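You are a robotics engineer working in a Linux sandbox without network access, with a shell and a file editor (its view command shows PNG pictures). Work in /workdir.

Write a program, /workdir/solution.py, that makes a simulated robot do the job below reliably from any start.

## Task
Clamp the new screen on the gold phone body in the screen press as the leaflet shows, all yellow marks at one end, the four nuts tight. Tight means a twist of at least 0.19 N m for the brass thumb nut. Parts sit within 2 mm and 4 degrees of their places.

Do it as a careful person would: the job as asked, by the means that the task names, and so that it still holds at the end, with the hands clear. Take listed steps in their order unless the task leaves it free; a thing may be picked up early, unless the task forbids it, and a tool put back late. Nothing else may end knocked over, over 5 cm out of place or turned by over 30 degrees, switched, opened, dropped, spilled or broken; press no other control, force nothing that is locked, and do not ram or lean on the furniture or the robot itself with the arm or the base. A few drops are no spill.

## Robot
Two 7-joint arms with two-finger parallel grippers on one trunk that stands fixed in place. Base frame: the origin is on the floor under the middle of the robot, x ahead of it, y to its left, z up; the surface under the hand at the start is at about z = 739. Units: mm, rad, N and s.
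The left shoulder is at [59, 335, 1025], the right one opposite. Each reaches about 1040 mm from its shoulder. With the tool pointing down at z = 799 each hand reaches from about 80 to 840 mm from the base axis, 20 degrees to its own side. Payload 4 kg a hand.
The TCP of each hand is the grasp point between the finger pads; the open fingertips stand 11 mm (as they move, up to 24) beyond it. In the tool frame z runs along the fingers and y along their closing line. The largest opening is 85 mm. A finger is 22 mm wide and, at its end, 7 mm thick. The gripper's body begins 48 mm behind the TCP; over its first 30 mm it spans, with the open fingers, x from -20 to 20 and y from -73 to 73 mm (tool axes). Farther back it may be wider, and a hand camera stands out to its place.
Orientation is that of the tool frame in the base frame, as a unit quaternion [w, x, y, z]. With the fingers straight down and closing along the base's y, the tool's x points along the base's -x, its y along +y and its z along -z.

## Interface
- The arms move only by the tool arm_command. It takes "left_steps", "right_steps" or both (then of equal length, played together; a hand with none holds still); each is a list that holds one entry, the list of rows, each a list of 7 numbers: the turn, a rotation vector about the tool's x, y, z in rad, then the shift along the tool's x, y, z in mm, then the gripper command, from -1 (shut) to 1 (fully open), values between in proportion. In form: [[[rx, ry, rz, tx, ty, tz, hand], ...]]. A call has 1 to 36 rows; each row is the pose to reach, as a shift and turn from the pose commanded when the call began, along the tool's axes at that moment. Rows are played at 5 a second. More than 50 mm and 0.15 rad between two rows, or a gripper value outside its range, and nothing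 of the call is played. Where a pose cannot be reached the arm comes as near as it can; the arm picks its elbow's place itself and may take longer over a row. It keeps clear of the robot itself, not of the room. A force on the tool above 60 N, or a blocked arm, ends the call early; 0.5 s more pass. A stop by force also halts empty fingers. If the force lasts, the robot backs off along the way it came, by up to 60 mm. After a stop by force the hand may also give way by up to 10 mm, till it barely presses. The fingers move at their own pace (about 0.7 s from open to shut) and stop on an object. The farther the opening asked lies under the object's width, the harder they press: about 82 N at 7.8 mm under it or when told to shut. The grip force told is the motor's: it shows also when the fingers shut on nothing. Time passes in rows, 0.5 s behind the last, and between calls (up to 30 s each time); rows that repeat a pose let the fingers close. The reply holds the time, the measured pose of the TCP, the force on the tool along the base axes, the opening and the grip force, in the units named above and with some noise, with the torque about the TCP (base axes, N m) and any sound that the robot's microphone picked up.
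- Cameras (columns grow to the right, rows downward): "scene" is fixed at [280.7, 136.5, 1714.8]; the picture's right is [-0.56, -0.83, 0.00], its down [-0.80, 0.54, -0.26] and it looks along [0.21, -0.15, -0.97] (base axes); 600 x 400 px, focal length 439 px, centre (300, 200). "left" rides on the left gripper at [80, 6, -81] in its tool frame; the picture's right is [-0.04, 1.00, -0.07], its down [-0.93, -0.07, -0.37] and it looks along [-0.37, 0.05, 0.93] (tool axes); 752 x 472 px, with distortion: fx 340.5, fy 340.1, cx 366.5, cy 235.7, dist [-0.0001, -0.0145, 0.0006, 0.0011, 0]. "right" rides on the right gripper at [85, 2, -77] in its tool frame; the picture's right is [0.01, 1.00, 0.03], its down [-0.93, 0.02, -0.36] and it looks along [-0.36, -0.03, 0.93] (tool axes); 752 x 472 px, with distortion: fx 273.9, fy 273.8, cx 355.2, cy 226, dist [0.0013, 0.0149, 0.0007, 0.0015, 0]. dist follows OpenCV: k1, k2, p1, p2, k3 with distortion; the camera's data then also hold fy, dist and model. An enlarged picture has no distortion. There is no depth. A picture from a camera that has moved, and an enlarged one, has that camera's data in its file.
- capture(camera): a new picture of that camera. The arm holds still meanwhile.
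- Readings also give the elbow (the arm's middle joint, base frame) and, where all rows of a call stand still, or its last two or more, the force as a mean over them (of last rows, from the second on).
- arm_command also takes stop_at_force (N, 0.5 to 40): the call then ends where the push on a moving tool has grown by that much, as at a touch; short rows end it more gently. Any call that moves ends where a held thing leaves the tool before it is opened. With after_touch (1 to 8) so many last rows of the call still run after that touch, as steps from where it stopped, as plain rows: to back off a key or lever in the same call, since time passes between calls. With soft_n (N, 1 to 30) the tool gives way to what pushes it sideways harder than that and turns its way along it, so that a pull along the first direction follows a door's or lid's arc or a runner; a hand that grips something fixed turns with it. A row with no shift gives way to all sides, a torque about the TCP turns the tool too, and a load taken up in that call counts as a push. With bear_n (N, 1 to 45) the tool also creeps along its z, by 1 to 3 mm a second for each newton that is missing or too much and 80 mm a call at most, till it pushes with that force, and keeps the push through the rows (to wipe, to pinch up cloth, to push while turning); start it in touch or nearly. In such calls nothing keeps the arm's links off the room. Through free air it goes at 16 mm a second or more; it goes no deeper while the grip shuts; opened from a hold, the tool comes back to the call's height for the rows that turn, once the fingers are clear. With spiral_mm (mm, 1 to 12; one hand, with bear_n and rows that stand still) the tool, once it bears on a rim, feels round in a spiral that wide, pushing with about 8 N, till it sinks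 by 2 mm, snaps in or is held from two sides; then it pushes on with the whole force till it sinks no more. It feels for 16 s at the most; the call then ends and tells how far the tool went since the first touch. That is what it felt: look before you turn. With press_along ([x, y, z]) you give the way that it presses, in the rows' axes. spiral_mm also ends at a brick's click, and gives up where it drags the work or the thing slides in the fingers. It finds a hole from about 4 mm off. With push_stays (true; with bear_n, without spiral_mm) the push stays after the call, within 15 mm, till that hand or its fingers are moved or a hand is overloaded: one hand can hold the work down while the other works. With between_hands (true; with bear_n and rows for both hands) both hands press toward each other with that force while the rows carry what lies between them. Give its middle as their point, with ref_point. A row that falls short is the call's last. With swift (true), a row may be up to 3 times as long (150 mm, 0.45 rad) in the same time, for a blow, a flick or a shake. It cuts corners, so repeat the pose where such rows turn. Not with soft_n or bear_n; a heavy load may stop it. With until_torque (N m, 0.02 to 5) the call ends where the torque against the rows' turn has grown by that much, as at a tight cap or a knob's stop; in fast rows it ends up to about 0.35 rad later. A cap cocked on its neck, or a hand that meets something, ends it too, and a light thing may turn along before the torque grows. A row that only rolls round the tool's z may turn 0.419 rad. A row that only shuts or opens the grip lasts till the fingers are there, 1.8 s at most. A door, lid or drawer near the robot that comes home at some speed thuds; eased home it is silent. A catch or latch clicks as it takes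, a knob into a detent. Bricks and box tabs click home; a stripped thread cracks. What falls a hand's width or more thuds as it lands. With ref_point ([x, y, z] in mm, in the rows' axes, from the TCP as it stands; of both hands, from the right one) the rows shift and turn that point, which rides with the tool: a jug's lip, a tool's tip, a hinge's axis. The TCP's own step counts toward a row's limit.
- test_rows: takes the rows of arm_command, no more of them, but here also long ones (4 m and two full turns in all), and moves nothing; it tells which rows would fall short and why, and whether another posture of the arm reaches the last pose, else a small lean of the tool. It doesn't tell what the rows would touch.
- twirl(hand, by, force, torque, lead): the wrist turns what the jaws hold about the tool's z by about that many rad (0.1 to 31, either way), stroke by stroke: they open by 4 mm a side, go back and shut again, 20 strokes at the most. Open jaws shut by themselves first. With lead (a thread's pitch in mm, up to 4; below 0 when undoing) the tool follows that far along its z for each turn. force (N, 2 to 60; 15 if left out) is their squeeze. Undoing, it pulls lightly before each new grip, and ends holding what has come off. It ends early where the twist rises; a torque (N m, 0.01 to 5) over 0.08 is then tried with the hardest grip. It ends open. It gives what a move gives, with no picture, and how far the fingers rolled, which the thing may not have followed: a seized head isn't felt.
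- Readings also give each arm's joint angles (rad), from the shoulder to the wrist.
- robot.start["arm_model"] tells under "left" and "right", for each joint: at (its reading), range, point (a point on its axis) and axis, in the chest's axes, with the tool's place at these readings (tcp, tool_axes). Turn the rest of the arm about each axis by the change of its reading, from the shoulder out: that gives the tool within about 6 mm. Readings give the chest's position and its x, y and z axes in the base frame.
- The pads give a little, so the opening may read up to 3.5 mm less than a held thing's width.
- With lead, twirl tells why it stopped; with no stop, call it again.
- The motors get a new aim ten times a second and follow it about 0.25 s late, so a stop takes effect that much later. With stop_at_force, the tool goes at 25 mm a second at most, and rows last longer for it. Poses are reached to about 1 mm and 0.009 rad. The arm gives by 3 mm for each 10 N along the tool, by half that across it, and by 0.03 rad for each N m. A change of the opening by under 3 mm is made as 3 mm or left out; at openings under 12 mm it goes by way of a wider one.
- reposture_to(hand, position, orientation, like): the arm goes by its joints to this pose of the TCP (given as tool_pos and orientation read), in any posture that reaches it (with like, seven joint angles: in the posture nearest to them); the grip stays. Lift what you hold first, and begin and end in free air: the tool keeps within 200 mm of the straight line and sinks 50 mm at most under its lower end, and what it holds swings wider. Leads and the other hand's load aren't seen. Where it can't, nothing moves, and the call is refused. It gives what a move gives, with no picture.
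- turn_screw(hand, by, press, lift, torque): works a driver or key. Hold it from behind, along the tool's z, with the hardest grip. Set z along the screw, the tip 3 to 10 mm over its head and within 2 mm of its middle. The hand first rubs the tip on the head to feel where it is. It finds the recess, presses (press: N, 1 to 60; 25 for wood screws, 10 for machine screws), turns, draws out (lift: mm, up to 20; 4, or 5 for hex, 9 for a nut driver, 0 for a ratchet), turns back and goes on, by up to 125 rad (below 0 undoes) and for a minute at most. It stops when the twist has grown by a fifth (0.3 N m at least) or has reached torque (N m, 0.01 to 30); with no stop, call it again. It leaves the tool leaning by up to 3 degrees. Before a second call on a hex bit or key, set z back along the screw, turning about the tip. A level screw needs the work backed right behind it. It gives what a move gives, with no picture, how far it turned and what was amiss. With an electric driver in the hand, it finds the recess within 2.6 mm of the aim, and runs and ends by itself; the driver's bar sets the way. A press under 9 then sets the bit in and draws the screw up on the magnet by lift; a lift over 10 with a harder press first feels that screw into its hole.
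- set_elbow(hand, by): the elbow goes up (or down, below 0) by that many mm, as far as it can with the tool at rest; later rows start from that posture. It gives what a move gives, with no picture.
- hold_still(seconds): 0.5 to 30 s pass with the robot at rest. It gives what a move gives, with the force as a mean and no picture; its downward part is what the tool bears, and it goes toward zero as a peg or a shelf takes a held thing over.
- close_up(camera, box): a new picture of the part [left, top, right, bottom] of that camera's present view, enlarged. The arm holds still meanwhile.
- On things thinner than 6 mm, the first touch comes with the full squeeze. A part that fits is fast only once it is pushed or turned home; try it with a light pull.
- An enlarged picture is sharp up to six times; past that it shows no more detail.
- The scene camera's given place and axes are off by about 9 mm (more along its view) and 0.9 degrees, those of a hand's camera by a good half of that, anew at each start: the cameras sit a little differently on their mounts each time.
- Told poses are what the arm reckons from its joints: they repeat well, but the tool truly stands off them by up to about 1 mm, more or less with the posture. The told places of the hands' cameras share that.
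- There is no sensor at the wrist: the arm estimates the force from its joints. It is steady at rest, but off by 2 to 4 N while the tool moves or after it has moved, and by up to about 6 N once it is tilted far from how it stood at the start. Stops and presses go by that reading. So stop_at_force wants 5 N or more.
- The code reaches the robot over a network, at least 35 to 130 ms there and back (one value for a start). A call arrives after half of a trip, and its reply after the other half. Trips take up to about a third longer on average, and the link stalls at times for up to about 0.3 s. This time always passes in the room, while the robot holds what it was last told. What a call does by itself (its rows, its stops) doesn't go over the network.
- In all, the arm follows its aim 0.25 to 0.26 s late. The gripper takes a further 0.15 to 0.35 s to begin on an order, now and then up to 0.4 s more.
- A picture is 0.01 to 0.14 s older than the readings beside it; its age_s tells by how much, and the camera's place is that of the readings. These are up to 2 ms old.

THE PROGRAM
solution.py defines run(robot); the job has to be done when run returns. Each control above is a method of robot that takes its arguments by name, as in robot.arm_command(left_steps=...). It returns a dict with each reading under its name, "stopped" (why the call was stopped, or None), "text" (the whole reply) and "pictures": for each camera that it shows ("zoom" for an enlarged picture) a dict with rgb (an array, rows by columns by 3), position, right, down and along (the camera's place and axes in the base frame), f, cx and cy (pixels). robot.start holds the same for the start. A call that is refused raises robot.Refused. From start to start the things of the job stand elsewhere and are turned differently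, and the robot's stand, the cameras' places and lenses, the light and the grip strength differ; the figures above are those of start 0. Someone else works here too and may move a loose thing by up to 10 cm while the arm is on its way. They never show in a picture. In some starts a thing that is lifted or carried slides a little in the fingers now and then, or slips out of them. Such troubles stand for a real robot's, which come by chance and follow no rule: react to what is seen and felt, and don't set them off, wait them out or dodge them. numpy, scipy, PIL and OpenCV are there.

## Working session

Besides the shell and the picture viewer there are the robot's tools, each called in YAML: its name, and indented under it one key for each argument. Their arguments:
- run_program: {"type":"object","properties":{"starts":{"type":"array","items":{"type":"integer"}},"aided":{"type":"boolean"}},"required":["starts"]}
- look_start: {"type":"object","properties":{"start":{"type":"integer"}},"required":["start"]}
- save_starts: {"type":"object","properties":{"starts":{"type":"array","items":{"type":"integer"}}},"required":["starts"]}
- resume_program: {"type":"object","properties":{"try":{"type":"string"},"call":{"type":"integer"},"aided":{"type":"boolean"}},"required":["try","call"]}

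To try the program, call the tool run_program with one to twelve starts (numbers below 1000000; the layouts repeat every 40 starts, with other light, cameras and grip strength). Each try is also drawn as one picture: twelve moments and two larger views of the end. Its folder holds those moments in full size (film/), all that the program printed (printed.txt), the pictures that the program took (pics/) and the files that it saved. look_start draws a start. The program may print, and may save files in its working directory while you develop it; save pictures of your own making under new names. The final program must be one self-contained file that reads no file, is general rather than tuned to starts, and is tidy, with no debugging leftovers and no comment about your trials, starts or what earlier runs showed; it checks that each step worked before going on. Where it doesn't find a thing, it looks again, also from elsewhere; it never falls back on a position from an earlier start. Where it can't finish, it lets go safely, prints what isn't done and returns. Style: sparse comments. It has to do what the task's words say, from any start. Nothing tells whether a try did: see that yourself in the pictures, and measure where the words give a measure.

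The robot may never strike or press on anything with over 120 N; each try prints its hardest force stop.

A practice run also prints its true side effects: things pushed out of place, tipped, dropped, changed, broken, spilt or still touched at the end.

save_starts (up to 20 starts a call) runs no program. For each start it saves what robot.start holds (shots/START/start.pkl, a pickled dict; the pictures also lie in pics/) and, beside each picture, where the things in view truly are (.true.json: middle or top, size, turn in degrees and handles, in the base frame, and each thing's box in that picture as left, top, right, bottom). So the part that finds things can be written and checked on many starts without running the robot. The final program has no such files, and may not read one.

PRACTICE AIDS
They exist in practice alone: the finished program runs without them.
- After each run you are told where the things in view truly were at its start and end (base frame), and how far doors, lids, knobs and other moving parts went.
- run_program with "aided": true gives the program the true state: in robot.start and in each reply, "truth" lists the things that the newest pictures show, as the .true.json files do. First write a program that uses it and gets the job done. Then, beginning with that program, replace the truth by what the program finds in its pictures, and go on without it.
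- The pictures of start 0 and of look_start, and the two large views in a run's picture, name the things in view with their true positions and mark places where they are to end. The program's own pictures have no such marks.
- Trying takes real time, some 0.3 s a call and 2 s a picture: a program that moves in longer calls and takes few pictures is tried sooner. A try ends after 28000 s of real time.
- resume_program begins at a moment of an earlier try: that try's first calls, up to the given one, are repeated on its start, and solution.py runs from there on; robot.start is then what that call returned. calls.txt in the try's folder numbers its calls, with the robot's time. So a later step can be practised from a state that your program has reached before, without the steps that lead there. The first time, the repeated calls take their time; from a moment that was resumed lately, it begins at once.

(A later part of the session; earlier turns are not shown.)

```bash
cd /workdir && cat dev/p2.py
```

```text
# ------------------------------------------------------------------ vision

def camera_pose(picture):
    pose = frame(picture["position"])
    u, _, vt = np.linalg.svd(np.c_[picture["right"], picture["down"], picture["along"]])
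    pose[:3, :3] = u @ vt
    return pose


class View:
    """An undistorted picture from a hand's camera."""

    def __init__(self, picture, hand):
        rgb = np.ascontiguousarray(picture["rgb"], np.uint8)
        self.focal = picture["f"]
        self.centre = np.array([picture["cx"], picture["cy"]]) - 0.5
        if "dist" in picture:
            ideal = np.array([[self.focal, 0, self.centre[0]], [0, self.focal, self.centre[1]], [0, 0, 1]])
            lens = ideal.copy()
            lens[1, 1] = picture["fy"]
            rgb = cv2.undistort(rgb, lens, np.array(picture["dist"], float), None, ideal)
        self.rgb = cv2.GaussianBlur(rgb.astype(np.float32), (0, 0), 0.7)
        self.grain = max(0.4, np.median(norm(self.rgb[::4, 2::4] - self.rgb[::4, :-2:4])) / 2)
        self.told = camera_pose(picture)
        self.hand = hand
        self.fingers = hand.solids()

    @property
    def pose(self):
        return self.told @ self.hand.camera_fix

    def pixels(self, points):
        """Pixels of points given in the camera's frame."""
        return points[..., :2] / np.maximum(points[..., 2:], 1) * self.focal + self.centre

    def shows(self, pixels, margin=4):
        size = np.array(self.rgb.shape[1::-1])
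        return np.minimum(pixels, size - 1 - pixels).min(-1) > margin

    def colours(self, pixels):
        return cv2.remap(self.rgb, pixels.astype(np.float32), None, cv2.INTER_LINEAR,
                         borderMode=cv2.BORDER_REPLICATE)


def match_edges(view, shape, pose, reach, others):
    """Rows of a model point, the plane of sight of the edge found near it, weight and pixel size."""
    camera = view.pose
    to_camera = inv(camera) @ pose
    edges = shape.seen_from(inv(to_camera)[:3, 3])
    hidden = blocked(np.r_[view.fingers, others], apply(pose, edges[:, :3]), camera[:3, 3], -0.4)
    edges = edges[~hidden & view.shows(view.pixels(apply(to_camera, edges[:, :3])), 8)]
    if len(edges) < 8:
        return np.zeros((0, 9))
    points, cues = apply(to_camera, edges[:, :3]), edges[:, 6:]
    across = unit(np.cross(edges[:, 3:6] @ to_camera[:3, :3].T, points)[:, :2])
    along = np.c_[-across[:, 1], across[:, 0]]
    pixels, pixel_size = view.pixels(points), points[:, 2] / view.focal
    span = np.maximum(reach / pixel_size, 2)
    count = int(np.clip(span.max() / 0.7, 6, 40))
    steps = np.arange(-count - 2, count + 3) / count
    track = pixels[:, None] + across[:, None] * np.outer(span, steps)[..., None]
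    spread = np.maximum(1, span / 8)[:, None, None] * along[:, None]
    profile = np.mean([view.colours(track + k * spread) for k in range(-2, 3)], axis=0)
    coarse = reach > 1.6
    if coarse:
        profile = gaussian_filter1d(profile, count / 14, axis=1)
    slope = (profile[:, 2:] - profile[:, :-2]) * (count / span / 2)[:, None, None]
    contrast = norm(slope)
    relative = slope / (profile[:, 1:-1] + 10)
    agreement = (relative * cues[:, None]).sum(-1)
    cued = cues.any(1)[:, None]
    if coarse:
        strength = np.where(cued, np.maximum(agreement, 0), norm(relative))
    else:
        strength = contrast
    before, middle, after = strength[:, :-2], strength[:, 1:-1], strength[:, 2:]
    peaks = (middle > before) & (middle >= after) & (agreement[:, 1:-1] >= 0)
    merit = peaks * np.where(cued & coarse, middle, np.sqrt(middle)) * np.exp(-steps[2:-2] ** 2)
    best = np.arange(len(edges)), merit.argmax(1)
    curve = np.minimum(before[best] - 2 * middle[best] + after[best], -1e-9)
    offset = steps[2:-2][best[1]] + np.clip((before[best] - after[best]) / curve, -1, 1) / (2 * count)
    seen = contrast[:, 1:-1][best]
    weight = (merit[best] > 0) * seen ** 2 / (seen ** 2 + (1.5 * view.grain) ** 2)
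    if coarse and cued.any():
        weight *= np.where(cued[:, 0], 1, 0.1)
    found = (pixels + across * (offset * span)[:, None] - view.centre) / view.focal
    normals = unit(np.c_[across, -(across * found).sum(1)]) @ camera[:3, :3].T
    return np.c_[edges[:, :3], normals, -normals @ camera[:3, 3], weight, pixel_size]


Fit = namedtuple("Fit", "pose support")
WIDE, NEAR, FINE = (9, 6, 4, 2.5, 1.5, 1), (4, 2.5, 1.5, 1, 0.8), (1.5, 1, 0.8)


def fit_pose(views, shape, guess, slack, reaches=NEAR, others=NOTHING):
    """Moves a shape onto its edges; slack is the doubt about the guess along and about its axes."""
    pose, support = guess, 0
    prior = np.diag(1 / np.array(slack, float) ** 2)
    for reach in reaches:
        rows = np.concatenate([match_edges(view, shape, pose, reach, others) for view in views])
        if len(rows) < 20:
            return Fit(guess, 0)
        points, planes, weight, pixel_size = rows[:, :3], rows[:, 3:7], rows[:, 7], rows[:, 8]
        noise = np.maximum(reach / 4, pixel_size / 2)
        for _ in range(4):
            local = planes @ pose
            miss = (local[:, :3] * points).sum(1) + local[:, 3]
            slopes = np.c_[local[:, :3], np.radians(np.cross(points, local[:, :3]))]
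            weighted = slopes.T * (weight / (noise ** 2 + miss ** 2) / 2)
            drift = inv(guess) @ pose
            step = np.linalg.solve(weighted @ slopes + prior,
                                   -weighted @ miss - prior @ np.r_[drift[:3, 3], turn_of(drift)])
            pose = pose @ frame(step[:3], step[3:])
        support = np.mean((np.abs(miss) < np.maximum(0.45 * reach, 0.8 * pixel_size)) & (weight > 0.5))
    return Fit(pose, support)


def ramp(values, zero, one):
    return np.clip((values - zero) / (one - zero), 0, 1)


class TopView:
    """A picture laid flat on a level plane, as maps of colours and of edge directions."""
    CELL, DIRECTIONS, BORDER = 1.5, 12, 80

    def __init__(self, view, plane, half_size):
        self.plane = plane
        self.xs, self.ys = (np.arange(-half, half, self.CELL) for half in half_size)
        x, y = np.meshgrid(self.xs, self.ys)
        points = apply(plane, np.dstack([x, y, 0 * x]))
        pixels = view.pixels(apply(inv(view.pose), points))
        sparse = points[2::5, 2::5]
        hidden = blocked(view.fingers, sparse.reshape(-1, 3), view.pose[:3, 3], 2)
        hidden = cv2.resize(hidden.reshape(sparse.shape[:2]).astype(np.float32), x.shape[::-1]) > 0
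        seen = view.shows(pixels) & ~hidden
        logs = np.log(view.colours(pixels) + 6)
        maps = {**self.colour_maps(logs, np.log(view.rgb[::6, ::6] + 6)), **self.edge_maps(logs)}
        self.maps = {key: np.pad(np.where(seen, values, 0.3).astype(np.float32), self.BORDER)
                     for key, values in maps.items()}

    @staticmethod
    def colour_maps(logs, whole):
        mix = np.array([[1, 0, 1 / 3], [-1, 1, 1 / 3], [0, -1, 1 / 3]], np.float32)
        whole = whole.reshape(-1, 3) @ mix
        white = np.r_[np.median(whole[:, :2], axis=0), np.percentile(whole[:, 2], 70)]
        warm, sunny, light = np.moveaxis(logs @ mix - white.astype(np.float32), 2, 0)
        grey = ramp(np.hypot(warm, sunny), 0.35, 0.15)
        local = light - cv2.blur(light, (25, 25))
        yellow = ramp(sunny, 0.25, 0.5) * ramp(warm, 0.52, 0.38) * ramp(warm, -0.2, 0)
        return dict(grey=grey, yellow=cv2.dilate(yellow, np.ones((3, 3))),
                    red=ramp(warm, 0.2, 0.4), orange=ramp(warm, 0.28, 0.42) * ramp(sunny, 0.3, 0.55),
                    green=ramp(warm, -0.15, -0.35) * ramp(sunny, 0.1, 0.25),
                    blue=ramp(warm, -0.1, -0.3) * ramp(sunny, -0.05, -0.2),
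                    light=ramp(local, -0.1, 0.15), dark=ramp(local, 0.3, 0.05),
                    black=grey * ramp(light, 0, -0.4))

    def edge_maps(self, logs):
        dx, dy = (cv2.Sobel(logs, cv2.CV_32F, *order) / 8 for order in ((1, 0), (0, 1)))
        cos, sin = (dx * dx - dy * dy).sum(2), (2 * dx * dy).sum(2)
        power = np.hypot(cos, sin) + 1e-12
        strength = power / (power + max(0.03 ** 2, 9 * np.median(power)))
        maps = dict(plain=ramp(cv2.dilate(np.sqrt(power), np.ones((5, 5))), 0.2, 0.08))
        for index in range(self.DIRECTIONS):
            angle = 2 * np.pi * index / self.DIRECTIONS
            aligned = strength * ramp(-(cos * np.cos(angle) + sin * np.sin(angle)) / power, 0.7, 0.95)
            maps[index] = cv2.GaussianBlur(cv2.dilate(aligned, np.ones((3, 3))), (0, 0), 0.8)
        return maps

    def mean_at(self, keys, offsets):
        total = np.zeros((len(self.ys), len(self.xs)), np.float32)
        for key, (x, y) in zip(keys, np.round(offsets / self.CELL).astype(int) + self.BORDER):
            total += self.maps[key][y:y + len(self.ys), x:x + len(self.xs)]
        return total / len(offsets)

    def search(self, shape, yaws, count):
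        """The best places for a shape whose top lies in the plane, as Fits."""
        edges = shape.edges[np.abs(shape.edges[:, 2]) < 2.4][::2]
        best, best_yaw = np.zeros((2, len(self.ys), len(self.xs)), np.float32)
        for yaw in yaws:
            spin = level(0, 0, 0, yaw)[:2, :2].T
            angles = np.degrees(np.arctan2(edges[:, 4], edges[:, 3])) + yaw
            keys = np.round(angles / 180 * self.DIRECTIONS).astype(int) % self.DIRECTIONS
            score = self.mean_at(keys, edges[:, :2] @ spin)
            for colour, points in shape.patches:
                score *= self.mean_at(itertools.repeat(colour), points @ spin)
            best_yaw[score > best] = yaw
            best = np.maximum(best, score)
        places = []
        for _ in range(count):
            _, score, _, (x, y) = cv2.minMaxLoc(best)
            if score < 0.15:
                break
            places.append(Fit(self.plane @ level(self.xs[x], self.ys[y], 0, best_yaw[y, x]), score))
            cv2.circle(best, (x, y), 12, 0, -1)
        return places
```

```bash
cd /workdir && cat dev/p3.py
```

```text
# ------------------------------------------------------------------- hands

DOWN = frame(turn=(0, 180, 0))
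UPPER_ARM, FOREARM, WRIST = 420.8, 314.4, 309.5
WIDEST = 85
PAD = 11


def pointing_down(yaw, tilt=0):
    """At yaw 0 the camera is on the side of -x; a tilt about the closing line lowers it."""
    return frame(turn=(0, 0, yaw)) @ frame(turn=(0, -tilt, 0)) @ DOWN


def fingertip(opening):
    return np.sqrt(57.15 ** 2 - (opening / 2 - 5.4) ** 2) - 32.55


def hand_boxes(opening):
    """Extents along the tool's axes: three boxes for each finger, then body and camera."""
    tip, boxes = fingertip(opening), []
    for side in (-1, 1):
        for half, thickness, zs in ((PAD, 7, (tip - 38, tip)), (7.5, 13.5, (tip - 45, tip - 6)),
                                    (18, 31, (-60, tip - 41))):
            boxes.append(((-half, half), (side * opening / 2, side * (opening / 2 + thickness)), zs))
    return boxes + [((-20, 20), (-45, 45), (-77, -47)), ((-52, 58), (-40, 40), (-130, -77)),
                    ((58, 110), (-22, 22), (-115, -76))]


@functools.lru_cache(maxsize=None)
def hand_points(opening):
    points = []
    for index, extents in enumerate(hand_boxes(opening)):
        pitch = 4 if index < 6 else 14
        for axis, (low, high) in enumerate(extents):
            spans = list(extents)
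            spans[axis] = np.linspace(low, high, 2 + int(abs(high - low) / pitch))
            points += itertools.product(*spans)
    return np.unique(points, axis=0)


class Hand:
    def __init__(self, robot, side):
        self.robot, self.side = robot, side
        self.sign = 1 if side == "left" else -1
        start = robot.start
        self.shoulder = np.add(start["chest position"], start["arm_model"][side]["point"][1])
        self.read(start)
        self.aim, self.grip = self.pose, min(self.opening, WIDEST)
        self.mount = inv(self.pose) @ camera_pose(start["pictures"][side])
        self.camera_fix = np.eye(4)
        self.first_view = View(start["pictures"][side], self)
        self.press = None
        self.part = self.hold = None
        self.parked = False

    def read(self, reply):
        def reading(name):
            return np.array(reply[f"{self.side}_{name}"], float)

        self.pose = frame(reading("tool_pos"))
        self.pose[:3, :3] = Rotation.from_quat(np.roll(reading("orientation"), -1)).as_matrix()
        self.opening, self.force, self.torque = map(reading, ("opening", "ft_force", "ft_torque"))
        self.roll = 180 - np.degrees(reading("joint angles")[6])
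        elbow = self.arm_axes(self.pose)[1] @ (reading("elbow") - self.shoulder)
        if norm(elbow[1:]) > 40:
            self.swivel = unit(elbow[1:])

    def arm_axes(self, pose):
        wrist = apply(pose, (0, 0, -WRIST)) - self.shoulder
        x, y, z = unit(wrist)
        flat = np.hypot(x, y)
        return norm(wrist), np.array([(x, y, z), (-y / flat, x / flat, 0), (-z * x / flat, -z * y / flat, flat)])

    def posture(self, pose):
        """The arm's stretch, the wrist's bend and the last joint's roll, from 0 to 360."""
        stretch, axes = self.arm_axes(pose)
        ahead = min((UPPER_ARM ** 2 - FOREARM ** 2 + stretch ** 2) / (2 * stretch), UPPER_ARM)
        forearm = np.r_[ahead - stretch, np.sqrt(UPPER_ARM ** 2 - ahead ** 2) * self.swivel]
        x, y, z = unit(forearm) @ axes @ pose[:3, :3]
        return stretch, np.degrees(np.arccos(-z)), self.sign * np.degrees(np.arctan2(y, x)) % 360

    def strain(self, pose):
        stretch, bend, roll = self.posture(pose)
        if stretch > 726 or not 18 < bend < 108 or abs(roll - 180) > 160:
            return np.inf
        return max(0, stretch - 695) / 20 + max(0, abs(roll - 180) - 135) / 20

    def route(self, start, goal):
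        """An eased row of poses that turns the way round which the wrist allows."""
        yaws = [heading(pose @ DOWN) for pose in (start, goal)]
        leans = [turn_of(level(0, 0, 0, -yaw) @ pose @ DOWN) for yaw, pose in zip(yaws, (start, goal))]
        roll = self.roll if start is self.aim else self.posture(start)[2]
        rolled = self.sign * (self.posture(goal)[2] - roll)
        spin = (yaws[1] - yaws[0] + 180) % 360 - 180
        shift, swing = goal[:3, 3] - start[:3, 3], leans[1] - leans[0]
        if abs(spin) > 8 or norm(shift[:2]) > 40:
            spin += 360 * round((rolled - spin) / 360)
        rows = max(norm(shift) / 45, (abs(spin) + norm(swing) / 2) / 7.8, norm(swing) / 6)
        pace = np.r_[0.5, np.ones(max(0, int(np.ceil(rows - 1.4)))), 0.6, 0.25, 0.05]
        return [level(*start[:3, 3] + share * shift, yaws[0] + share * spin)
                @ frame(turn=leans[0] + share * swing) @ DOWN for share in np.cumsum(pace) / pace.sum()]

    def follow(self, poses, **options):
        """Plays the poses and tells why the arm did not get to the last, if it did not."""
        for first in range(0, len(poses), 22):
            chunk, rows = poses[first:first + 22], [np.zeros(7)]
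            for pose in chunk:
                step = inv(self.aim) @ pose
                turn = np.radians(turn_of(step))
                if norm(turn - rows[-1][:3]) > np.pi:
                    turn -= 2 * np.pi * unit(turn)
                rows.append(np.r_[turn, step[:3, 3], 2 * self.grip / WIDEST - 1])
            reply = self.robot.arm_command(**{f"{self.side}_steps": [np.array(rows[1:]).tolist()]}, **options)
            self.read(reply)
            error = inv(chunk[-1]) @ self.pose
            trouble = reply["stopped"] or ("out of reach" if "as far as the arm can" in reply["text"] else None)
            log(2, "  move", self.side, len(chunk), "err", self.pose[:3, 3] - chunk[-1][:3, 3], turn_of(error), "F", self.force, "open", self.opening, "roll %.0f/%.0f sw %.0f" % (self.roll, self.posture(self.pose)[2], np.degrees(np.arctan2(*self.swivel))), extra(reply))  # DEV
            if trouble or "bear_n" in options:
                self.aim = self.pose
                return trouble
            self.aim = chunk[-1]
            if norm(self.force) < 6:
                self.aim = self.aim @ frame(0.3 * error[:3, 3], 0.3 * turn_of(error))
        return None

    def move(self, goal):
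        trouble = self.follow(self.route(self.aim, goal))
        if trouble:
            raise Retry(f"the {self.side} hand was stopped: {trouble}")

    def feel(self, goals, pace, force):
        """Goes slowly through the goals and tells whether it was stopped on the way."""
        poses = [self.aim]
        for goal in goals:
            start, step = poses[-1], inv(poses[-1]) @ goal
            count = 1 + int(max(norm(step[:3, 3]) / pace, norm(turn_of(step)) / 3))
            poses += [start @ frame(share * step[:3, 3], share * turn_of(step))
                      for share in np.arange(1, count + 1) / count]
        return self.follow(poses[1:], stop_at_force=force)

        self.grip = np.clip(opening, 0, WIDEST)
        self.follow([self.aim])

    def solids(self):
        return moved(np.array([box(*extents) for extents in hand_boxes(self.opening)[:6]]), self.pose)

    def look(self, points=None):
        """A new view, enlarged round the points if they leave room for that."""
        whole = self.first_view
        size = np.array(whole.rgb.shape[1::-1])
        zoom = 1
        if points is not None:
            pixels = whole.pixels(apply(inv(self.pose @ self.mount @ self.camera_fix), points))
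            low, high = pixels.min(0), pixels.max(0)
            zoom = min(4, *size / (high - low + 1))
        if zoom < 1.25:
            picture = self.robot.capture(camera=self.side)["pictures"][self.side]
        else:
            corner = np.clip((low + high - size / zoom) / 2, 0, size - size / zoom)
            window = np.r_[corner, corner + size / zoom].astype(int).tolist()
            picture = self.robot.close_up(camera=self.side, box=window)["pictures"]["zoom"]
        return View(picture, self)
```

```bash
cd /workdir && sed -n 1,330p dev/p4.py
```

```text
# ------------------------------------------------------------------- bench

# Where the parts go, in the leaflet's order: kind, x, y, z, yaw, and how far
# above that seat a part first meets the press. A nut's seat is the stud's tip.
Seat = namedtuple("Seat", "kind x y z yaw entry")
SEATS = [Seat("mould", -PIN[0], 0, 19.9, -90, 11), Seat("mould", PIN[0], 0, 19.9, 90, 11),
         Seat("body", 0, 0, 12.8, 0, 19), Seat("screen", 0, 0, 15.6, 0, 12),
         Seat("foam", 0, 0, 20.6, 0, 22), Seat("plate", 0, 0, 28.7, 0, 5),
         *(Seat("bar", x * STUD[0], 0, 37.5, 90, 14) for x in (-1, 1)),
         *(Seat("nut", x * STUD[0], y * STUD[1], 56.2, 0, 3) for x, y in CORNERS[::-1])]
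PERIOD = dict(mould=360, body=360, screen=360, foam=180, plate=180, bar=180, nut=30)
STACKED = ("body", "screen", "foam", "plate")
LEAFLET = np.resize(np.array([0, -1, 0.65, 162]) / np.hypot(1, 0.65), (18, 4))


class Part:
    def __init__(self, kind, shape, pose):
        self.kind, self.shape, self.pose = kind, shape, pose
        self.seat = None

    def solids(self):
        return moved(self.shape.solids, self.pose)

    def surroundings(self, margin):
        points = self.shape.edges[:, :3]
        bounds = zip(points.min(0) - (margin, margin, 0), points.max(0) + (margin, margin, 0))
        return apply(self.pose, list(itertools.product(*bounds)))

    def overlaps(self, other):
        """Whether either part covers the most of the other, seen from above."""
        for upper, lower in ((self, other), (other, self)):
            points = apply(lower.pose, 0.8 * lower.shape.edges[:, :3]) - (0, 0, 60)
            if blocked(upper.solids(), points, lower.pose[:3, 3] + (0, 0, 5000), 2).mean() > 0.5:
                return True
        return False


class Bench:
    """What is known of the press and the parts, and how the hands get to see them."""

    def __init__(self, robot):
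        self.hands = [Hand(robot, side) for side in ("left", "right")]
        self.press = level(600, 0, 758, -90)
        self.parts = []
        self.resize(1)

    def resize(self, scale):
        self.scale = scale
        self.press_shape = press_shape(scale)
        self.shapes = {kind: shape(scale) for kind, shape in SHAPES.items()}
        self.board = -BASE_HEIGHT * scale
        self.table = self.board - BOARD_THICKNESS

    def solids(self, but=()):
        parts = [part.solids() for part in self.parts if part not in but]
        return np.concatenate([moved(self.press_shape.solids, self.press), *parts])

    def obstacles(self, but=()):
        stack = [part for part in self.parts if part.seat and part.kind in STACKED]
        room = [LEAFLET, box((-365, 365), (-72, 130), (-99, self.board - 1)),
                box((-999, 999), (-999, 999), (-99, self.table - 1))]
        return np.r_[self.solids([*but, *stack]), moved(np.array(room), self.press)]

    def lifted(self, pose, extra=0):
        """The tool's pose, raised till the fingertips pass over everything."""
        tips = apply(pose, [(-PAD, 0, 22), (PAD, 0, 22)])[:, 2].min()
        return raised(pose, max(0, self.press[2, 3] + 64 * self.scale + extra - tips))

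    def nearest_hand(self, point):
        return min(self.hands, key=lambda hand: norm(point - hand.shoulder))

    def park(self, hand):
        if not hand.parked:
            spot = (360, self.press[1, 3] + hand.sign * 370, self.press[2, 3] + 230)
            poses = [frame(spot) @ pointing_down(yaw) for yaw in range(0, 360, 15)]
            roll = np.clip(hand.roll, 60, 300)
            self.go(hand, min(poses, key=lambda pose: abs(hand.posture(pose)[2] - roll)))
            hand.parked = True

    def go(self, hand, goal):
        above = self.lifted(hand.aim)
        if above[2, 3] > hand.aim[2, 3] + 4:
            hand.move(above)
        hand.move(goal)

    def travel(self, hand, goal):
        for other in self.hands:
            if other is not hand:
                self.park(other)
        hand.parked = False
        self.go(hand, goal)

    def viewpoint(self, hand, point, distance, roll, tilt):
        """A pose that shows the point, leaning toward the shoulder as far as the reach needs."""
        bearing = np.degrees(np.arctan2(*(point - hand.shoulder)[1::-1]))
        obstacles = self.obstacles()
        for back, lean in itertools.product((0, 30, 60), range(0, 50, 4)):
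            sight = hand.mount[:3, 3] + (distance + back) * unit((-1, 0, 2.8))
            pose = (level(*point, bearing) @ frame(turn=(0, -lean, 0))
                    @ pointing_down(hand.sign * roll, tilt) @ frame(-sight))
            if hand.strain(pose) < np.inf and clearance(obstacles, apply(pose, hand_points(WIDEST))) > 25:
                return pose
        return None

    def visit(self, hand, point, distance, roll, tilt):
        pose = self.viewpoint(hand, point, distance, roll, tilt)
        if pose is not None:
            self.travel(hand, pose)
        return pose is not None

    def spot_press(self, views):
        fits = []
        for view, height in itertools.product(views, (748, 768)):
            top = TopView(view, level(610, 0, height, -90), (260, 200))
            for place in top.search(self.press_shape, range(0, 360, 4), 1):
                fit = fit_pose([view], self.press_shape, place.pose, (10, 10, 20, 1, 1, 5), WIDE)
                log(1, "press", place.support, fit.support, fit.pose[:3, 3], heading(fit.pose))  # DEV
                fits.append(Fit(fit.pose, fit.support * place.support))
        best = max(fits, key=lambda fit: fit.support, default=Fit(None, 0))
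        if best.support > 0.2:
            self.press = level(*best.pose[:3, 3], heading(best.pose))
        return best.support > 0.2

    def find_press(self):
        if self.spot_press([hand.first_view for hand in self.hands]):
            return
        for x, hand in itertools.product((620, 520, 700), self.hands):
            point = np.array([x, 60 * hand.sign, self.press[2, 3]])
            if self.visit(hand, point, 380, 40, 0) and self.spot_press([hand.look()]):
                return
        raise GiveUp("the press was not found")

    def calibrate(self, hand):
        """Finds the press, its size and the true seat of the hand's camera from several sides."""
        sightings, guess = [], self.press
        doubt = np.array([5, 5, 5, 0.6, 0.6, 0.6, 30, 30, 30, 0.1, 0.1, 5, 0.06])

        def misses(x):
            fix, press = frame(x[:3], x[3:6]), guess @ frame(x[6:9], x[9:12])
            result = [x / doubt]
            for told, points, planes, weight in sightings:
                local = planes @ inv(told @ fix) @ press
                result.append(weight * ((local[:, :3] * points).sum(1) + local[:, 3] / (1 + x[12])))
            return np.concatenate(result)

        x = np.zeros(13)
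        for stand in ((300, 40, -15), (175, 45, 12), (175, 110, -12), (175, 175, -38), (185, 240, -5),
                      (250, 300, -30), (200, 270, -20), (220, 200, -25), (200, 80, 0), (180, 45, -30)):
            if len(sightings) == 6 or not self.visit(hand, apply(self.press, (0, 0, 10)), *stand):
                continue
            view = hand.look(apply(self.press, [(100 * i, 70 * j, z) for i, j in CORNERS for z in (0, 30)]))
            pose, support = fit_pose([view], self.press_shape, self.press, (8, 8, 15, 2, 2, 3), WIDE)
            log(1, "calib", hand.side, stand, support, pose[:3, 3] - self.press[:3, 3])  # DEV
            if support < 0.5:
                continue
            rows = match_edges(view, self.press_shape, pose, 1, NOTHING)
            sightings.append((view.told, rows[:, :3] / self.scale, rows[:, 3:7] @ view.pose, np.sqrt(rows[:, 7]) / 0.25))
            x = least_squares(misses, x, loss="soft_l1", x_scale=doubt, ftol=1e-5).x
            hand.camera_fix = frame(x[:3], x[3:6])
            hand.press = self.press = guess @ frame(x[6:9], x[9:12])
            self.resize(1 + x[12])
        log(1, "calibrated", hand.side, x[:6], self.press[:3, 3], turn_of(self.press), "scale %.4f" % self.scale, "res", np.median(np.abs(misses(x))) * 0.25)  # DEV
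        if len(sightings) < 4:
            raise GiveUp("the press could not be measured")

    def missing(self):
        return Counter(seat.kind for seat in SEATS) - Counter(part.kind for part in self.parts)

    def candidates(self, views, kind, x, y, lift):
        shape = self.shapes[kind]
        plane = self.press @ level(x, y, self.board + shape.height + lift)
        yaws = [0] if kind == "nut" else range(0, PERIOD[kind], 4)
        for view in views:
            for place in TopView(view, plane, (215, 130)).search(shape, yaws, 5 if kind == "nut" else 3):
                if place.support > 0.4:
                    pose, support = fit_pose(views, shape, place.pose, (5, 5, 6, 3, 3, 5))
                    log(2, "  cand", kind, self.where(pose), "%.2f %.2f" % (place.support, support))  # DEV
                    if support > 0.55:
                        yield support * place.support, Part(kind, shape, pose)

    def search(self, x, y, lifts):
        """Looks for the missing parts round a point of the press frame."""
        hand = self.nearest_hand(apply(self.press, (3 * x, y, 0)))
        roll = 45 if hand.roll < 180 else 310
        views = [hand.look() for side in (-45, 45)
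                 if self.visit(hand, apply(self.press, (x - side * hand.sign, y, 0)), 310, roll, -10)]
        for lift in lifts:
            found = [each for kind in self.missing() for each in self.candidates(views, kind, x, y, lift)]
            for merit, part in sorted(found, key=lambda each: -each[0]):
                if merit > 0.35 and self.missing()[part.kind] and not any(map(part.overlaps, self.parts)):
                    self.parts.append(part)
                    log(1, "found", part.kind, self.where(part.pose), "%.2f" % merit, truth(part))  # DEV

    def survey(self):
        for lifts, spots in (((4,), ((-190, 20), (190, 20))),
                             ((4, 22, 40), ((0, 0), (-260, 0), (260, 0), (-150, -150), (150, -150)))):
            for x, y in spots:
                if self.missing():
                    self.search(x, y, lifts)

    def where(self, pose):  # DEV
        p = inv(self.press) @ pose  # DEV
        return "(%.1f %.1f %.1f y%.1f s%.1f)" % (*p[:3, 3], heading(p), slant(p))  # DEV


# ---------------------------------------------------------------- planning

# Ways to hold a part: x, y and yaw of the pinch, width, depth of the fingertips, cost.
SHIFTS = (0, -7, 7, -20, 20, -35, 35)
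PINCHES = dict(
    mould=[*((x, 0, 0, 13.9, 12, abs(x) / 15) for x in (0, -11, 11)),
           *((0, y, 90, 75.8, 12, 2) for y in (2, 8, 16)),
           *((x, y, 90, 8.3, 12, 4) for x in (-33.75, 33.75) for y in (20, 23, 26))],
    body=[(x, 0, 0, 58, 7, abs(x) / 7) for x in SHIFTS],
    screen=[(x, 0, 0, 58, depth, abs(x) / 7 + 2 * (4 - depth)) for x in SHIFTS for depth in (4, 2.6)],
    foam=[(x, 0, 0, 56.8, 5.5, abs(x) / 5) for x in SHIFTS],
    plate=[(x, 0, 0, 56.8, 7, abs(x) / 7) for x in SHIFTS],
    bar=[(x, 0, 0, 20, 7, abs(x) / 10) for x in SHIFTS],
    nut=[(0, 0, yaw, 25, 11.5, 0) for yaw in range(0, 180, 30)])
Grasp = namedtuple("Grasp", "pose width opening cost")
Leg = namedtuple("Leg", "hand part grasp place")


def grasps(kind, scale):
    tilts = (0, -7, 7, -14, 14, -21, 21, -28, 28)
    for (x, y, yaw, width, depth, cost), flip, tilt in itertools.product(PINCHES[kind], (0, 180), tilts):
        width *= scale
        tips = (x * scale, y * scale, PAD * abs(np.sin(np.radians(tilt))) - depth * scale)
        pose = frame(tips) @ pointing_down(yaw + flip, tilt) @ frame((0, 0, -fingertip(width)))
        cost += abs(tilt) / 7 * (1.5 if tilt > 0 else 1) * (2 if kind == "screen" else 1)
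        for opening in {min(int(width + spare), WIDEST) for spare in (11, 6)}:
            if opening > width + 4:
                yield Grasp(pose, width, opening, cost + max(0, width + 10 - opening) / 2)


def crowding(obstacles, pose, opening):
    points = apply(pose, hand_points(opening))
    near = obstacles[beyond_faces(obstacles, points[::8]).max(1).min(1) < 30]
    gap = clearance(near, points) if len(near) else 30
    return max(0, 4 - gap) if gap > 0.7 else np.inf


def plan_leg(bench, parts, places):
    """The easiest way to take one of the parts to one of the places of the press frame."""
    options = []
    for hand, part in itertools.product(bench.hands, parts):
        for grasp in grasps(part.kind, bench.scale):
            start = part.pose @ grasp.pose
            effort = grasp.cost + 0.7 * hand.parked + strain_at(bench, hand, start)
            if effort == np.inf:
                continue
            effort += crowding(bench.obstacles(), start, grasp.opening)
            effort += abs(hand.posture(start)[2] - hand.roll) / 300
            for place in places if effort < np.inf else ():
                end = bench.press @ place @ grasp.pose
                way = norm((end - start)[:2, 3]) / 100 + abs(hand.posture(end)[2] - hand.posture(start)[2]) / 150
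                options.append((effort + way + strain_at(bench, hand, end), Leg(hand, part, grasp, place)))
    least, best = np.inf, None
    for effort, leg in sorted(options, key=lambda option: option[0]):
        if effort >= least:
            break
        start, end = (pose @ leg.grasp.pose for pose in (leg.part.pose, bench.press @ leg.place))
        effort += crowding(bench.obstacles([leg.part]), end, int(leg.grasp.width + 7))
        if effort < least and max(map(leg.hand.strain, leg.hand.route(bench.lifted(start), bench.lifted(end)))) < np.inf:
            least, best = effort, leg
    log(1, "plan", parts[0].kind, "%.1f" % least, *([best.hand.side, "tilt %.0f" % (180 - slant(best.grasp.pose)), "w %.0f/%d" % best.grasp[1:3], best.grasp.pose[:3, 3], "rolls", [int(best.hand.posture(p @ best.grasp.pose)[2]) for p in (best.part.pose, bench.press @ best.place)]] if best else []))  # DEV
    return least, best


def strain_at(bench, hand, pose):
    if hand.sign * (pose[1, 3] - bench.press[1, 3]) < -150:
        return np.inf
    return max(hand.strain(pose), hand.strain(bench.lifted(pose, 5)))


# --------------------------------------------------------------------- job

class Job:
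    def __init__(self, robot):
        self.robot = robot
        self.bench = Bench(robot)

    def work(self):
        bench = self.bench
        bench.find_press()
        for hand in bench.hands[::-1]:
            bench.calibrate(hand)
            bench.search(-190 * hand.sign, 20, (4,))
        bench.survey()
        for seat in SEATS:
            self.fill(seat)

    def seat_pose(self, seat, turn=0):
        return level(*self.bench.scale * np.array(seat[1:4]), seat.yaw + turn)

    def fill(self, seat):
        bench = self.bench
        for _ in range(4):
            try:
                parts = [part for part in bench.parts if part.kind == seat.kind and not part.seat]
                if not parts:
                    raise Retry("not found")
                places = [self.seat_pose(seat, turn) for turn in range(0, 360, PERIOD[seat.kind])]
                effort, leg = plan_leg(bench, parts, places)
                if effort > 16:
                    height = bench.table + parts[0].shape.height
                    spots = [level(x, -145, height, yaw) for x in (-80, 0, 80) for yaw in range(0, 360, 45)]
                    detour, first = plan_leg(bench, parts, spots)
                    if detour + 6 < effort:
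                        self.pick(first)
                        self.set_down(first, 4)
                        self.release(first)
                        self.locate(first.hand, first.part)
                        continue
                if leg is None:
                    raise GiveUp("no way")
                self.pick(leg)
                self.set_down(leg, seat.entry * bench.scale)
                if seat.kind == "nut":
                    self.tighten(leg)
                else:
                    self.release(leg)
                self.locate(leg.hand, leg.part)
                log(0, "placed", seat.kind, "off", (inv(leg.hand.press @ leg.place) @ leg.part.pose)[:3, 3], turn_of(inv(leg.hand.press @ leg.place) @ leg.part.pose))  # DEV
                leg.part.seat = seat
                return
            except Retry as trouble:
                log(0, "RETRY", seat.kind, trouble)  # DEV
                raise GiveUp(trouble)
```

```bash
cd /workdir && sed -n 331,800p dev/p4.py
```

```text
    def locate(self, hand, part):
        bench = self.bench
        view = hand.look(part.surroundings(14))
        pose, support = fit_pose([view], part.shape, part.pose, (5, 5, 1.5, 2, 2, 5), NEAR, bench.solids([part]))
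        step = inv(part.pose) @ pose
        part.pose = pose
        log(1, "locate", part.kind, bench.where(pose), "%.2f" % support, step[:3, 3], turn_of(step), truth(part))  # DEV
        if support < 0.5:
            raise Retry("not seen")
        return step

    def pick(self, leg):
        bench, (hand, part, grasp, _) = self.bench, leg
        hand.grip = grasp.opening
        bench.travel(hand, bench.lifted(part.pose @ grasp.pose))
        self.locate(hand, part)
        goal = part.pose @ grasp.pose
        if hand.feel([raised(goal, 35), goal], 5, 9) and hand.pose[2, 3] > goal[2, 3] + 1.5:
            raise Retry("the fingers met something")
        hand.set_grip(grasp.width - (5 if part.kind in ("foam", "nut") else 4))
        log(1, "gripped", part.kind, "%.1f" % grasp.width, hand.opening, hand.force, hand.pose[:3, 3] - goal[:3, 3])  # DEV
        if part.kind != "foam" and abs(hand.opening - grasp.width) > 2.5:
            raise Retry("the fingers did not get hold")
        hand.part, hand.hold = part, inv(grasp.pose)

    def sight(self, hand):
        """Measures how the part lies in the fingers."""
        part = hand.part
        part.pose = hand.pose @ hand.hold
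        view = hand.look(part.surroundings(10))
        closing = np.abs(hand.hold[1, :3]) > 0.7
        slack = np.r_[np.where(closing, 0.5, 2), np.where(closing, 5, 1)]
        pose, support = fit_pose([view], part.shape, part.pose, slack, NEAR, self.bench.solids([part]))
        step = inv(part.pose) @ pose
        part.pose, hand.hold = pose, hand.mount @ inv(view.told) @ pose
        log(1, "sight", part.kind, "%.2f" % support, step[:3, 3], turn_of(step), truth(part))  # DEV
        fit = fit_pose([view], self.bench.press_shape, hand.press, (1, 1, 1, .1, .1, .1), FINE, np.concatenate([p.solids() for p in self.bench.parts]))  # DEV
        log(2, "  press", "%.2f" % fit.support, fit.pose[:3, 3] - hand.press[:3, 3], (view.told @ inv(hand.mount) - hand.pose)[:3, 3])  # DEV

    def set_down(self, leg, entry):
        bench, (hand, part, grasp, place) = self.bench, leg
        seat = hand.press @ place
        extra = 20 * (part.kind == "foam")
        hand.move(bench.lifted(hand.aim, extra))
        hand.move(bench.lifted(seat @ inv(hand.hold), extra))
        self.sight(hand)
        hand.move(raised(seat @ inv(hand.hold), entry + 4))
        self.sight(hand)
        goal = seat @ inv(hand.hold)
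        hand.feel([raised(goal, entry + 2), raised(goal, -3)], 2, 8)
        log(1, "down", part.kind, hand.pose[:3, 3] - goal[:3, 3], hand.force)  # DEV

    def release(self, leg):
        hand = leg.hand
        hand.set_grip(leg.grasp.width + 7)
        hand.part, leg.part.pose = None, hand.press @ leg.place
        hand.move(self.bench.lifted(hand.aim))

    def stroke_plan(self, hand, axis):
        """The longest arc of tool poses, in the tightening direction, that hold a nut."""
        best, width = [], 24 * self.bench.scale
        obstacles = self.bench.obstacles()
        for tilt in (0, -12, -20, -27):
            tips = (0, 0, PAD * abs(np.sin(np.radians(tilt))) - 11.5 * self.bench.scale)
            poses = [axis @ frame(tips) @ pointing_down(yaw, tilt) @ frame((0, 0, -fingertip(width)))
                     for yaw in np.arange(720, 0, -7.5)]
            for easy, arc in itertools.groupby(poses, lambda pose: hand.strain(pose) < np.inf):
                arc = list(arc)
                if easy and len(arc) > len(best) + 2:
                    best = arc
        return best

    def tighten(self, leg):
        bench, hand = self.bench, leg.hand
        axis = hand.press @ leg.place
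        width = 24 * bench.scale
        start = raised(hand.aim, -1.5)
        first = [axis @ level(0, 0, 0, -yaw) @ inv(axis) @ start for yaw in np.arange(0, 150, 7.5)]
        hand.follow([start, *itertools.takewhile(lambda pose: hand.strain(pose) < np.inf, first)])
        arc = self.stroke_plan(hand, axis)
        upright = slant(arc[0]) > 179
        log(1, "arc", len(arc) * 7.5, upright)  # DEV
        hand.set_grip(width + 9)
        at = int(np.argmin([norm(turn_of(inv(hand.aim) @ pose)) for pose in arc]))
        sunk = 0.3
        hand.move(raised(arc[at], -sunk))
        stride = 3 if upright else 1
        for _ in range(30):
            hand.follow([raised(pose, -sunk) for pose in arc[:at + 1:stride][::-1]])
            hand.set_grip(width - 6)
            stopped = hand.follow([raised(pose, -sunk) for pose in arc[stride::stride]], until_torque=0.25)
            at = int(np.argmin([norm(turn_of(inv(hand.aim) @ pose)) for pose in arc]))
            log(1, "stroke", at * 7.5, "sunk %.1f" % sunk, stopped, hand.opening, hand.force, hand.torque, truth(leg.part))  # DEV
            if stopped:
                hand.set_grip(0)
                hand.follow([axis @ level(0, 0, 0, -yaw) @ inv(axis) @ hand.aim for yaw in (2, 4, 6, 8, 8)])
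                loaded = self.twist(hand)
                hand.set_grip(width + 9)
                twist = loaded - self.twist(hand)
                log(1, "twist", twist, truth(leg.part))  # DEV
                if twist > 0.3:
                    break
            sunk = min(sunk + at * 7.5 / 360, 4.7 * bench.scale)
            hand.set_grip(width + 9)
            hand.follow([raised(arc[at], -sunk)])
        hand.part, leg.part.pose = None, raised(axis, -4.7 * bench.scale)
        hand.move(bench.lifted(hand.aim))

    def twist(self, hand):
        readings = []
        for _ in range(6):
            hand.read(self.robot.hold_still(seconds=0.5))
            readings.append(hand.torque[2])
        log(1, "  torques", np.array(readings))  # DEV
        return np.mean(readings)


def run(robot):
    job = Job(robot)
    try:
        job.work()
    except GiveUp as reason:
        print("Not done:", reason)
    for hand in job.bench.hands:
        job.bench.park(hand)
```

```bash
cd /workdir && cat dev/dev.py dev/rp.py dev/mkresume.py dev/t2.py
```

```text
import pickle as _pickle, time as _time, traceback as _tb
np.set_printoptions(precision=2, suppress=True, linewidth=200)
_S = dict(time=0, call=0, truth=[], lines=[], replies=[], quiet=False)
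_NAMES = dict(plate='black pressure plate', bar='blue clamp bar', nut='brass thumb nut', body='gold phone body', mould='green mould end', screen='new white screen', foam='orange foam pad')


def log(level_, *words):
    text = "%4d %6.1f " % (_S["call"], _S["time"]) + " ".join("%.2f" % w if isinstance(w, float) else str(w) for w in words)
    _S["lines"].append("%d|%s" % (level_, text))
    if level_ <= _S.get("level", -1):
        print(text)


def extra(d):
    return [l[:150] for l in d['text'].split('\n') if l and not l.startswith(('left_', 'right_', 'chest', 'time')) and 'allow a turn' not in l] or ""


def truth(part):
    ts = [t for t in _S["truth"] if t["name"] == _NAMES[part.kind]]
    if not ts:
        return ""
    mid = apply(part.pose, (0, 8.6 * part.shape.height / 19.9, -0.4 * part.shape.height) if part.kind == "mould" else (0, 0, -part.shape.height / 2))
    t = min(ts, key=lambda t: norm(t["centre"] - mid))
    return "T%s yaw %s/%.0f tilt %s" % (np.round(mid - t["centre"], 1), t["yaw"], heading(part.pose), t.get("tilt"))


class _Recorder:
    def __init__(self, robot):
        self._r, self.start, self.Refused = robot, robot.start, robot.Refused
        self._keep("start", {}, robot.start)

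    def _keep(self, name, k, d):
        _S["time"] = d.get("time", _S["time"])
        if d.get("truth"):
            _S["truth"] = d["truth"]
        d = dict(d)
        d["pictures"] = {c: {a: b for a, b in p.items() if a != "rgb"} for c, p in d.get("pictures", {}).items()}
        _S["replies"].append((name, k, d))

    def __getattr__(self, name):
        def call(**k):
            _S["call"] += 1
            d = getattr(self._r, name)(**k)
            self._keep(name, k, d)
            return d
        return call


_run = run


def run(robot):
    t0, c0 = _time.time(), _time.process_time()
    try:
        _run(_Recorder(robot))
    except Exception:
        log(-1, _tb.format_exc()[-900:])
    log(-1, "end: real %.0f cpu %.0f retries %d" % (_time.time() - t0, _time.process_time() - c0, sum("RETRY" in l for l in _S["lines"])))
    open("log.txt", "w").write("\n".join(_S["lines"]) + "\n")
    _pickle.dump(_S["replies"], open("replies.pkl", "wb"))
import pickle,glob,os,numpy as np
from PIL import Image
def load(run):
    d=glob.glob(f'/workdir/runs/{run}*')[0]
    R=pickle.load(open(d+'/replies.pkl','rb'))
    files=sorted([f for f in glob.glob(d+'/pics/*.png') if not os.path.basename(f).startswith('000_')],key=lambda f:int(os.path.basename(f).split('_')[0]))
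    shots=[i for i,r in enumerate(R) if i and r[2]['pictures']]
    return d,R,dict(zip(shots,files[-len(shots):]))
def picture(run,call):
    d,R,F=load(run);p=dict(list(R[call][2]['pictures'].values())[0]);p['rgb']=np.array(Image.open(F[call]).convert('RGB'));return p
if __name__=='__main__':
    import sys
    sys.path.insert(0,'/workdir/dev')
    from show import mont
    d,R,F=load(sys.argv[1]);cs=[int(a) for a in sys.argv[3:]]
    mont([np.array(Image.open(F[c]).convert('RGB')) for c in cs],int(sys.argv[2]),'/tmp/m.png',sc=min(1,2/int(sys.argv[2])))

class Done(BaseException): pass
class Replay:
    class Refused(Exception): pass
    def __init__(s,run,upto=10**9):
        s.d,s.R,s.F=load(run);s.i=0;s.upto=min(upto,len(s.R)-1)
        s.start=s.R[0][2]
        for c,p in s.start['pictures'].items(): p['rgb']=np.array(Image.open(f'{s.d}/pics/000_{c}.png').convert('RGB'))
    def __getattr__(s,name):
        def call(**k):
            s.i+=1
            if s.i>s.upto: raise Done
            n,_,d=s.R[s.i]
            if n!=name: print('replay diverges at',s.i,n,name);raise Done
            for p in d['pictures'].values(): p['rgb']=np.array(Image.open(s.F[s.i]).convert('RGB'))
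            return d
        return call
def replay(run,upto=10**9,src=None,level=-2):
    r=Replay(run,upto);G={'__name__':'sol'}
    exec(open(src or r.d+'/solution.py').read(),G);G['_S']['level']=level
    fits=[];f0=G['fit_pose']
    def fp(views,shape,guess,slack,*a,**k):
        o=f0(views,shape,guess,slack,*a,**k);fits.append(dict(call=r.i,views=views,shape=shape,guess=guess,slack=slack,rest=a,out=o,truth=G['_S']['truth']));return o
    G['fit_pose']=fp
    job=G['Job'](G['_Recorder'](r))
    try: job.work()
    except Done: pass
    except G['GiveUp'] as e: print('giveup',e)
    G['fit_pose']=f0
    return G,job,fits
def overlay(G,view,shape,pose,others=None,up=1,crop=False):
    import cv2
    im=cv2.resize(np.clip(view.rgb*1.2,0,255).astype(np.uint8),None,fx=up,fy=up)
    M=G['inv'](view.pose)@pose;e=shape.seen_from(G['inv'](M)[:3,3])
    hid=G['blocked'](np.r_[view.fingers,G['NOTHING'] if others is None else others],G['apply'](pose,e[:,:3]),view.pose[:3,3],-0.4)
    px=(view.pixels(G['apply'](M,e[~hid,:3]))+.5)*up-.5
    for p in px: cv2.circle(im,tuple(int(v) for v in np.round(p*8)),10,(255,0,255),-1,cv2.LINE_AA,3)
    if crop and len(px):
        a=np.maximum(px.min(0)-30,0).astype(int);b=(px.max(0)+30).astype(int);im=im[a[1]:b[1],a[0]:b[0]]
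    return im
# mkresume.py run call exp.py : solution.py = current parts + the bench's state at that call + experiment(job)
import sys,base64,subprocess;sys.path.insert(0,'/workdir/dev')
from rp import *
G,job,fits=replay(sys.argv[1],int(sys.argv[2]));b=job.bench
L=lambda a:None if a is None else np.array(a).tolist()
st=dict(scale=float(b.scale),press=L(b.press),parts=[(p.kind,L(p.pose),None if p.seat is None else G['SEATS'].index(p.seat)) for p in b.parts],
  hands=[dict({k:L(getattr(h,k)) for k in('aim','grip','mount','camera_fix','press','hold','parked')},part=b.parts.index(h.part) if h.part in b.parts else None) for h in b.hands])
open('/tmp/state.py','w').write('''
_STATE=%r
def _run(robot):
    robot.start["pictures"]={c:robot.capture(camera=c)["pictures"][c] for c in("left","right")}
    robot.start["arm_model"]={c:dict(point=[0,(58.5,335*k,0)]) for c,k in(("left",1),("right",-1))}
    job=Job(robot);b=job.bench;b.resize(_STATE["scale"]);b.press=np.array(_STATE["press"])
    for k,p,s in _STATE["parts"]:
        b.parts.append(Part(k,b.shapes[k],np.array(p)));b.parts[-1].seat=None if s is None else SEATS[s]
    for h,s in zip(b.hands,_STATE["hands"]):
        for k,v in s.items(): setattr(h,k,np.array(v) if isinstance(v,list) else v)
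        h.part=None if s["part"] is None else b.parts[s["part"]]
    experiment(job)
'''%st)
subprocess.run(['python','/workdir/build.py','/tmp/state.py',*sys.argv[3:]])
# planner on the true layouts
import sys,json,pickle,time
sys.path.insert(0,'/workdir')
from solution import *
import solution as S
nm={v:k for k,v in S._NAMES.items()}
class R: pass
for s in range(20):
    r=R();r.start=pickle.load(open(f'/workdir/shots/{s}/start.pkl','rb'))
    T={(t['name'],tuple(t['centre'])):t for c in('scene','left','right') for t in json.load(open(f'/workdir/shots/{s}/pics/000_{c}.true.json'))['things']}.values()
    job=Job(r);b=job.bench;t0=time.time();b.find_press();t1=time.time()
    P=[t for t in T if t['name']=='screen press']
    if P:
        P=P[0];sc=P['size'][0]/184;PP=level(*P['centre'][:2],P['foot_top_z'][0]+13*sc,P['yaw'])
        e=(b.press-PP)[:3,3].round();b.press=PP;b.resize(sc)
    print(s,b.press[:3,3].round(),'sc %.2f'%b.scale,e,'%.1fs'%(t1-t0),end=' | ')
    for h in b.hands:
        print(sum(b.viewpoint(h,apply(b.press,(0,0,10)),*st) is not None for st in ((300, 40, -15), (175, 45, 12), (175, 110, -12), (175, 175, -38), (185, 240, -5),(250, 300, -30))),
          sum(b.viewpoint(h,apply(b.press,(-h.sign*x,20,0)),310,ro,-10) is not None for x in(145,235) for ro in (45,310)),end=' ')
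    for t in T:
        k=nm.get(t['name'])
        if not k: continue
        sh=b.shapes[k];p=level(*t['centre'],t['yaw']+(90 if k=='bar' else 0))
        if k=='mould': p=level(*t['centre'],t['yaw']+MY)@frame((0,-8.6*b.scale,7.9*b.scale)) if (MY:=-90) else 0
        else: p=raised(p,sh.height/2)
        b.parts.append(Part(k,sh,p))
    for seat in SEATS:
        parts=[p for p in b.parts if p.kind==seat.kind and not p.seat]
        if not parts: print('?',end=' ');continue
        t0=time.time();e,leg=plan_leg(b,parts,[job.seat_pose(seat,t) for t in range(0,360,PERIOD[seat.kind])])
        o=''
        if e>16:
            d,f=plan_leg(b,parts,[level(x,-145,b.table+parts[0].shape.height,yaw) for x in(-80,0,80) for yaw in range(0,360,45)]);o='R%.0f'%d
            leg=leg or f
        if leg is None: print(seat.kind,'NONE',end=' ');continue
        if seat.kind=='nut': o+='a%d'%(7.5*len(job.stroke_plan(leg.hand,b.press@job.seat_pose(seat))))
        print('%s%s:%.0f/t%.0f%s%s'%(seat.kind[:2],leg.hand.side[0].upper(),e,180-slant(leg.grasp.pose),'w%.0f'%leg.grasp.width if seat.kind=='mould' else '',o),end=' ')
        leg.part.seat=seat;leg.part.pose=b.press@job.seat_pose(seat)
    print('%.1fs'%(time.time()-t1))
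```

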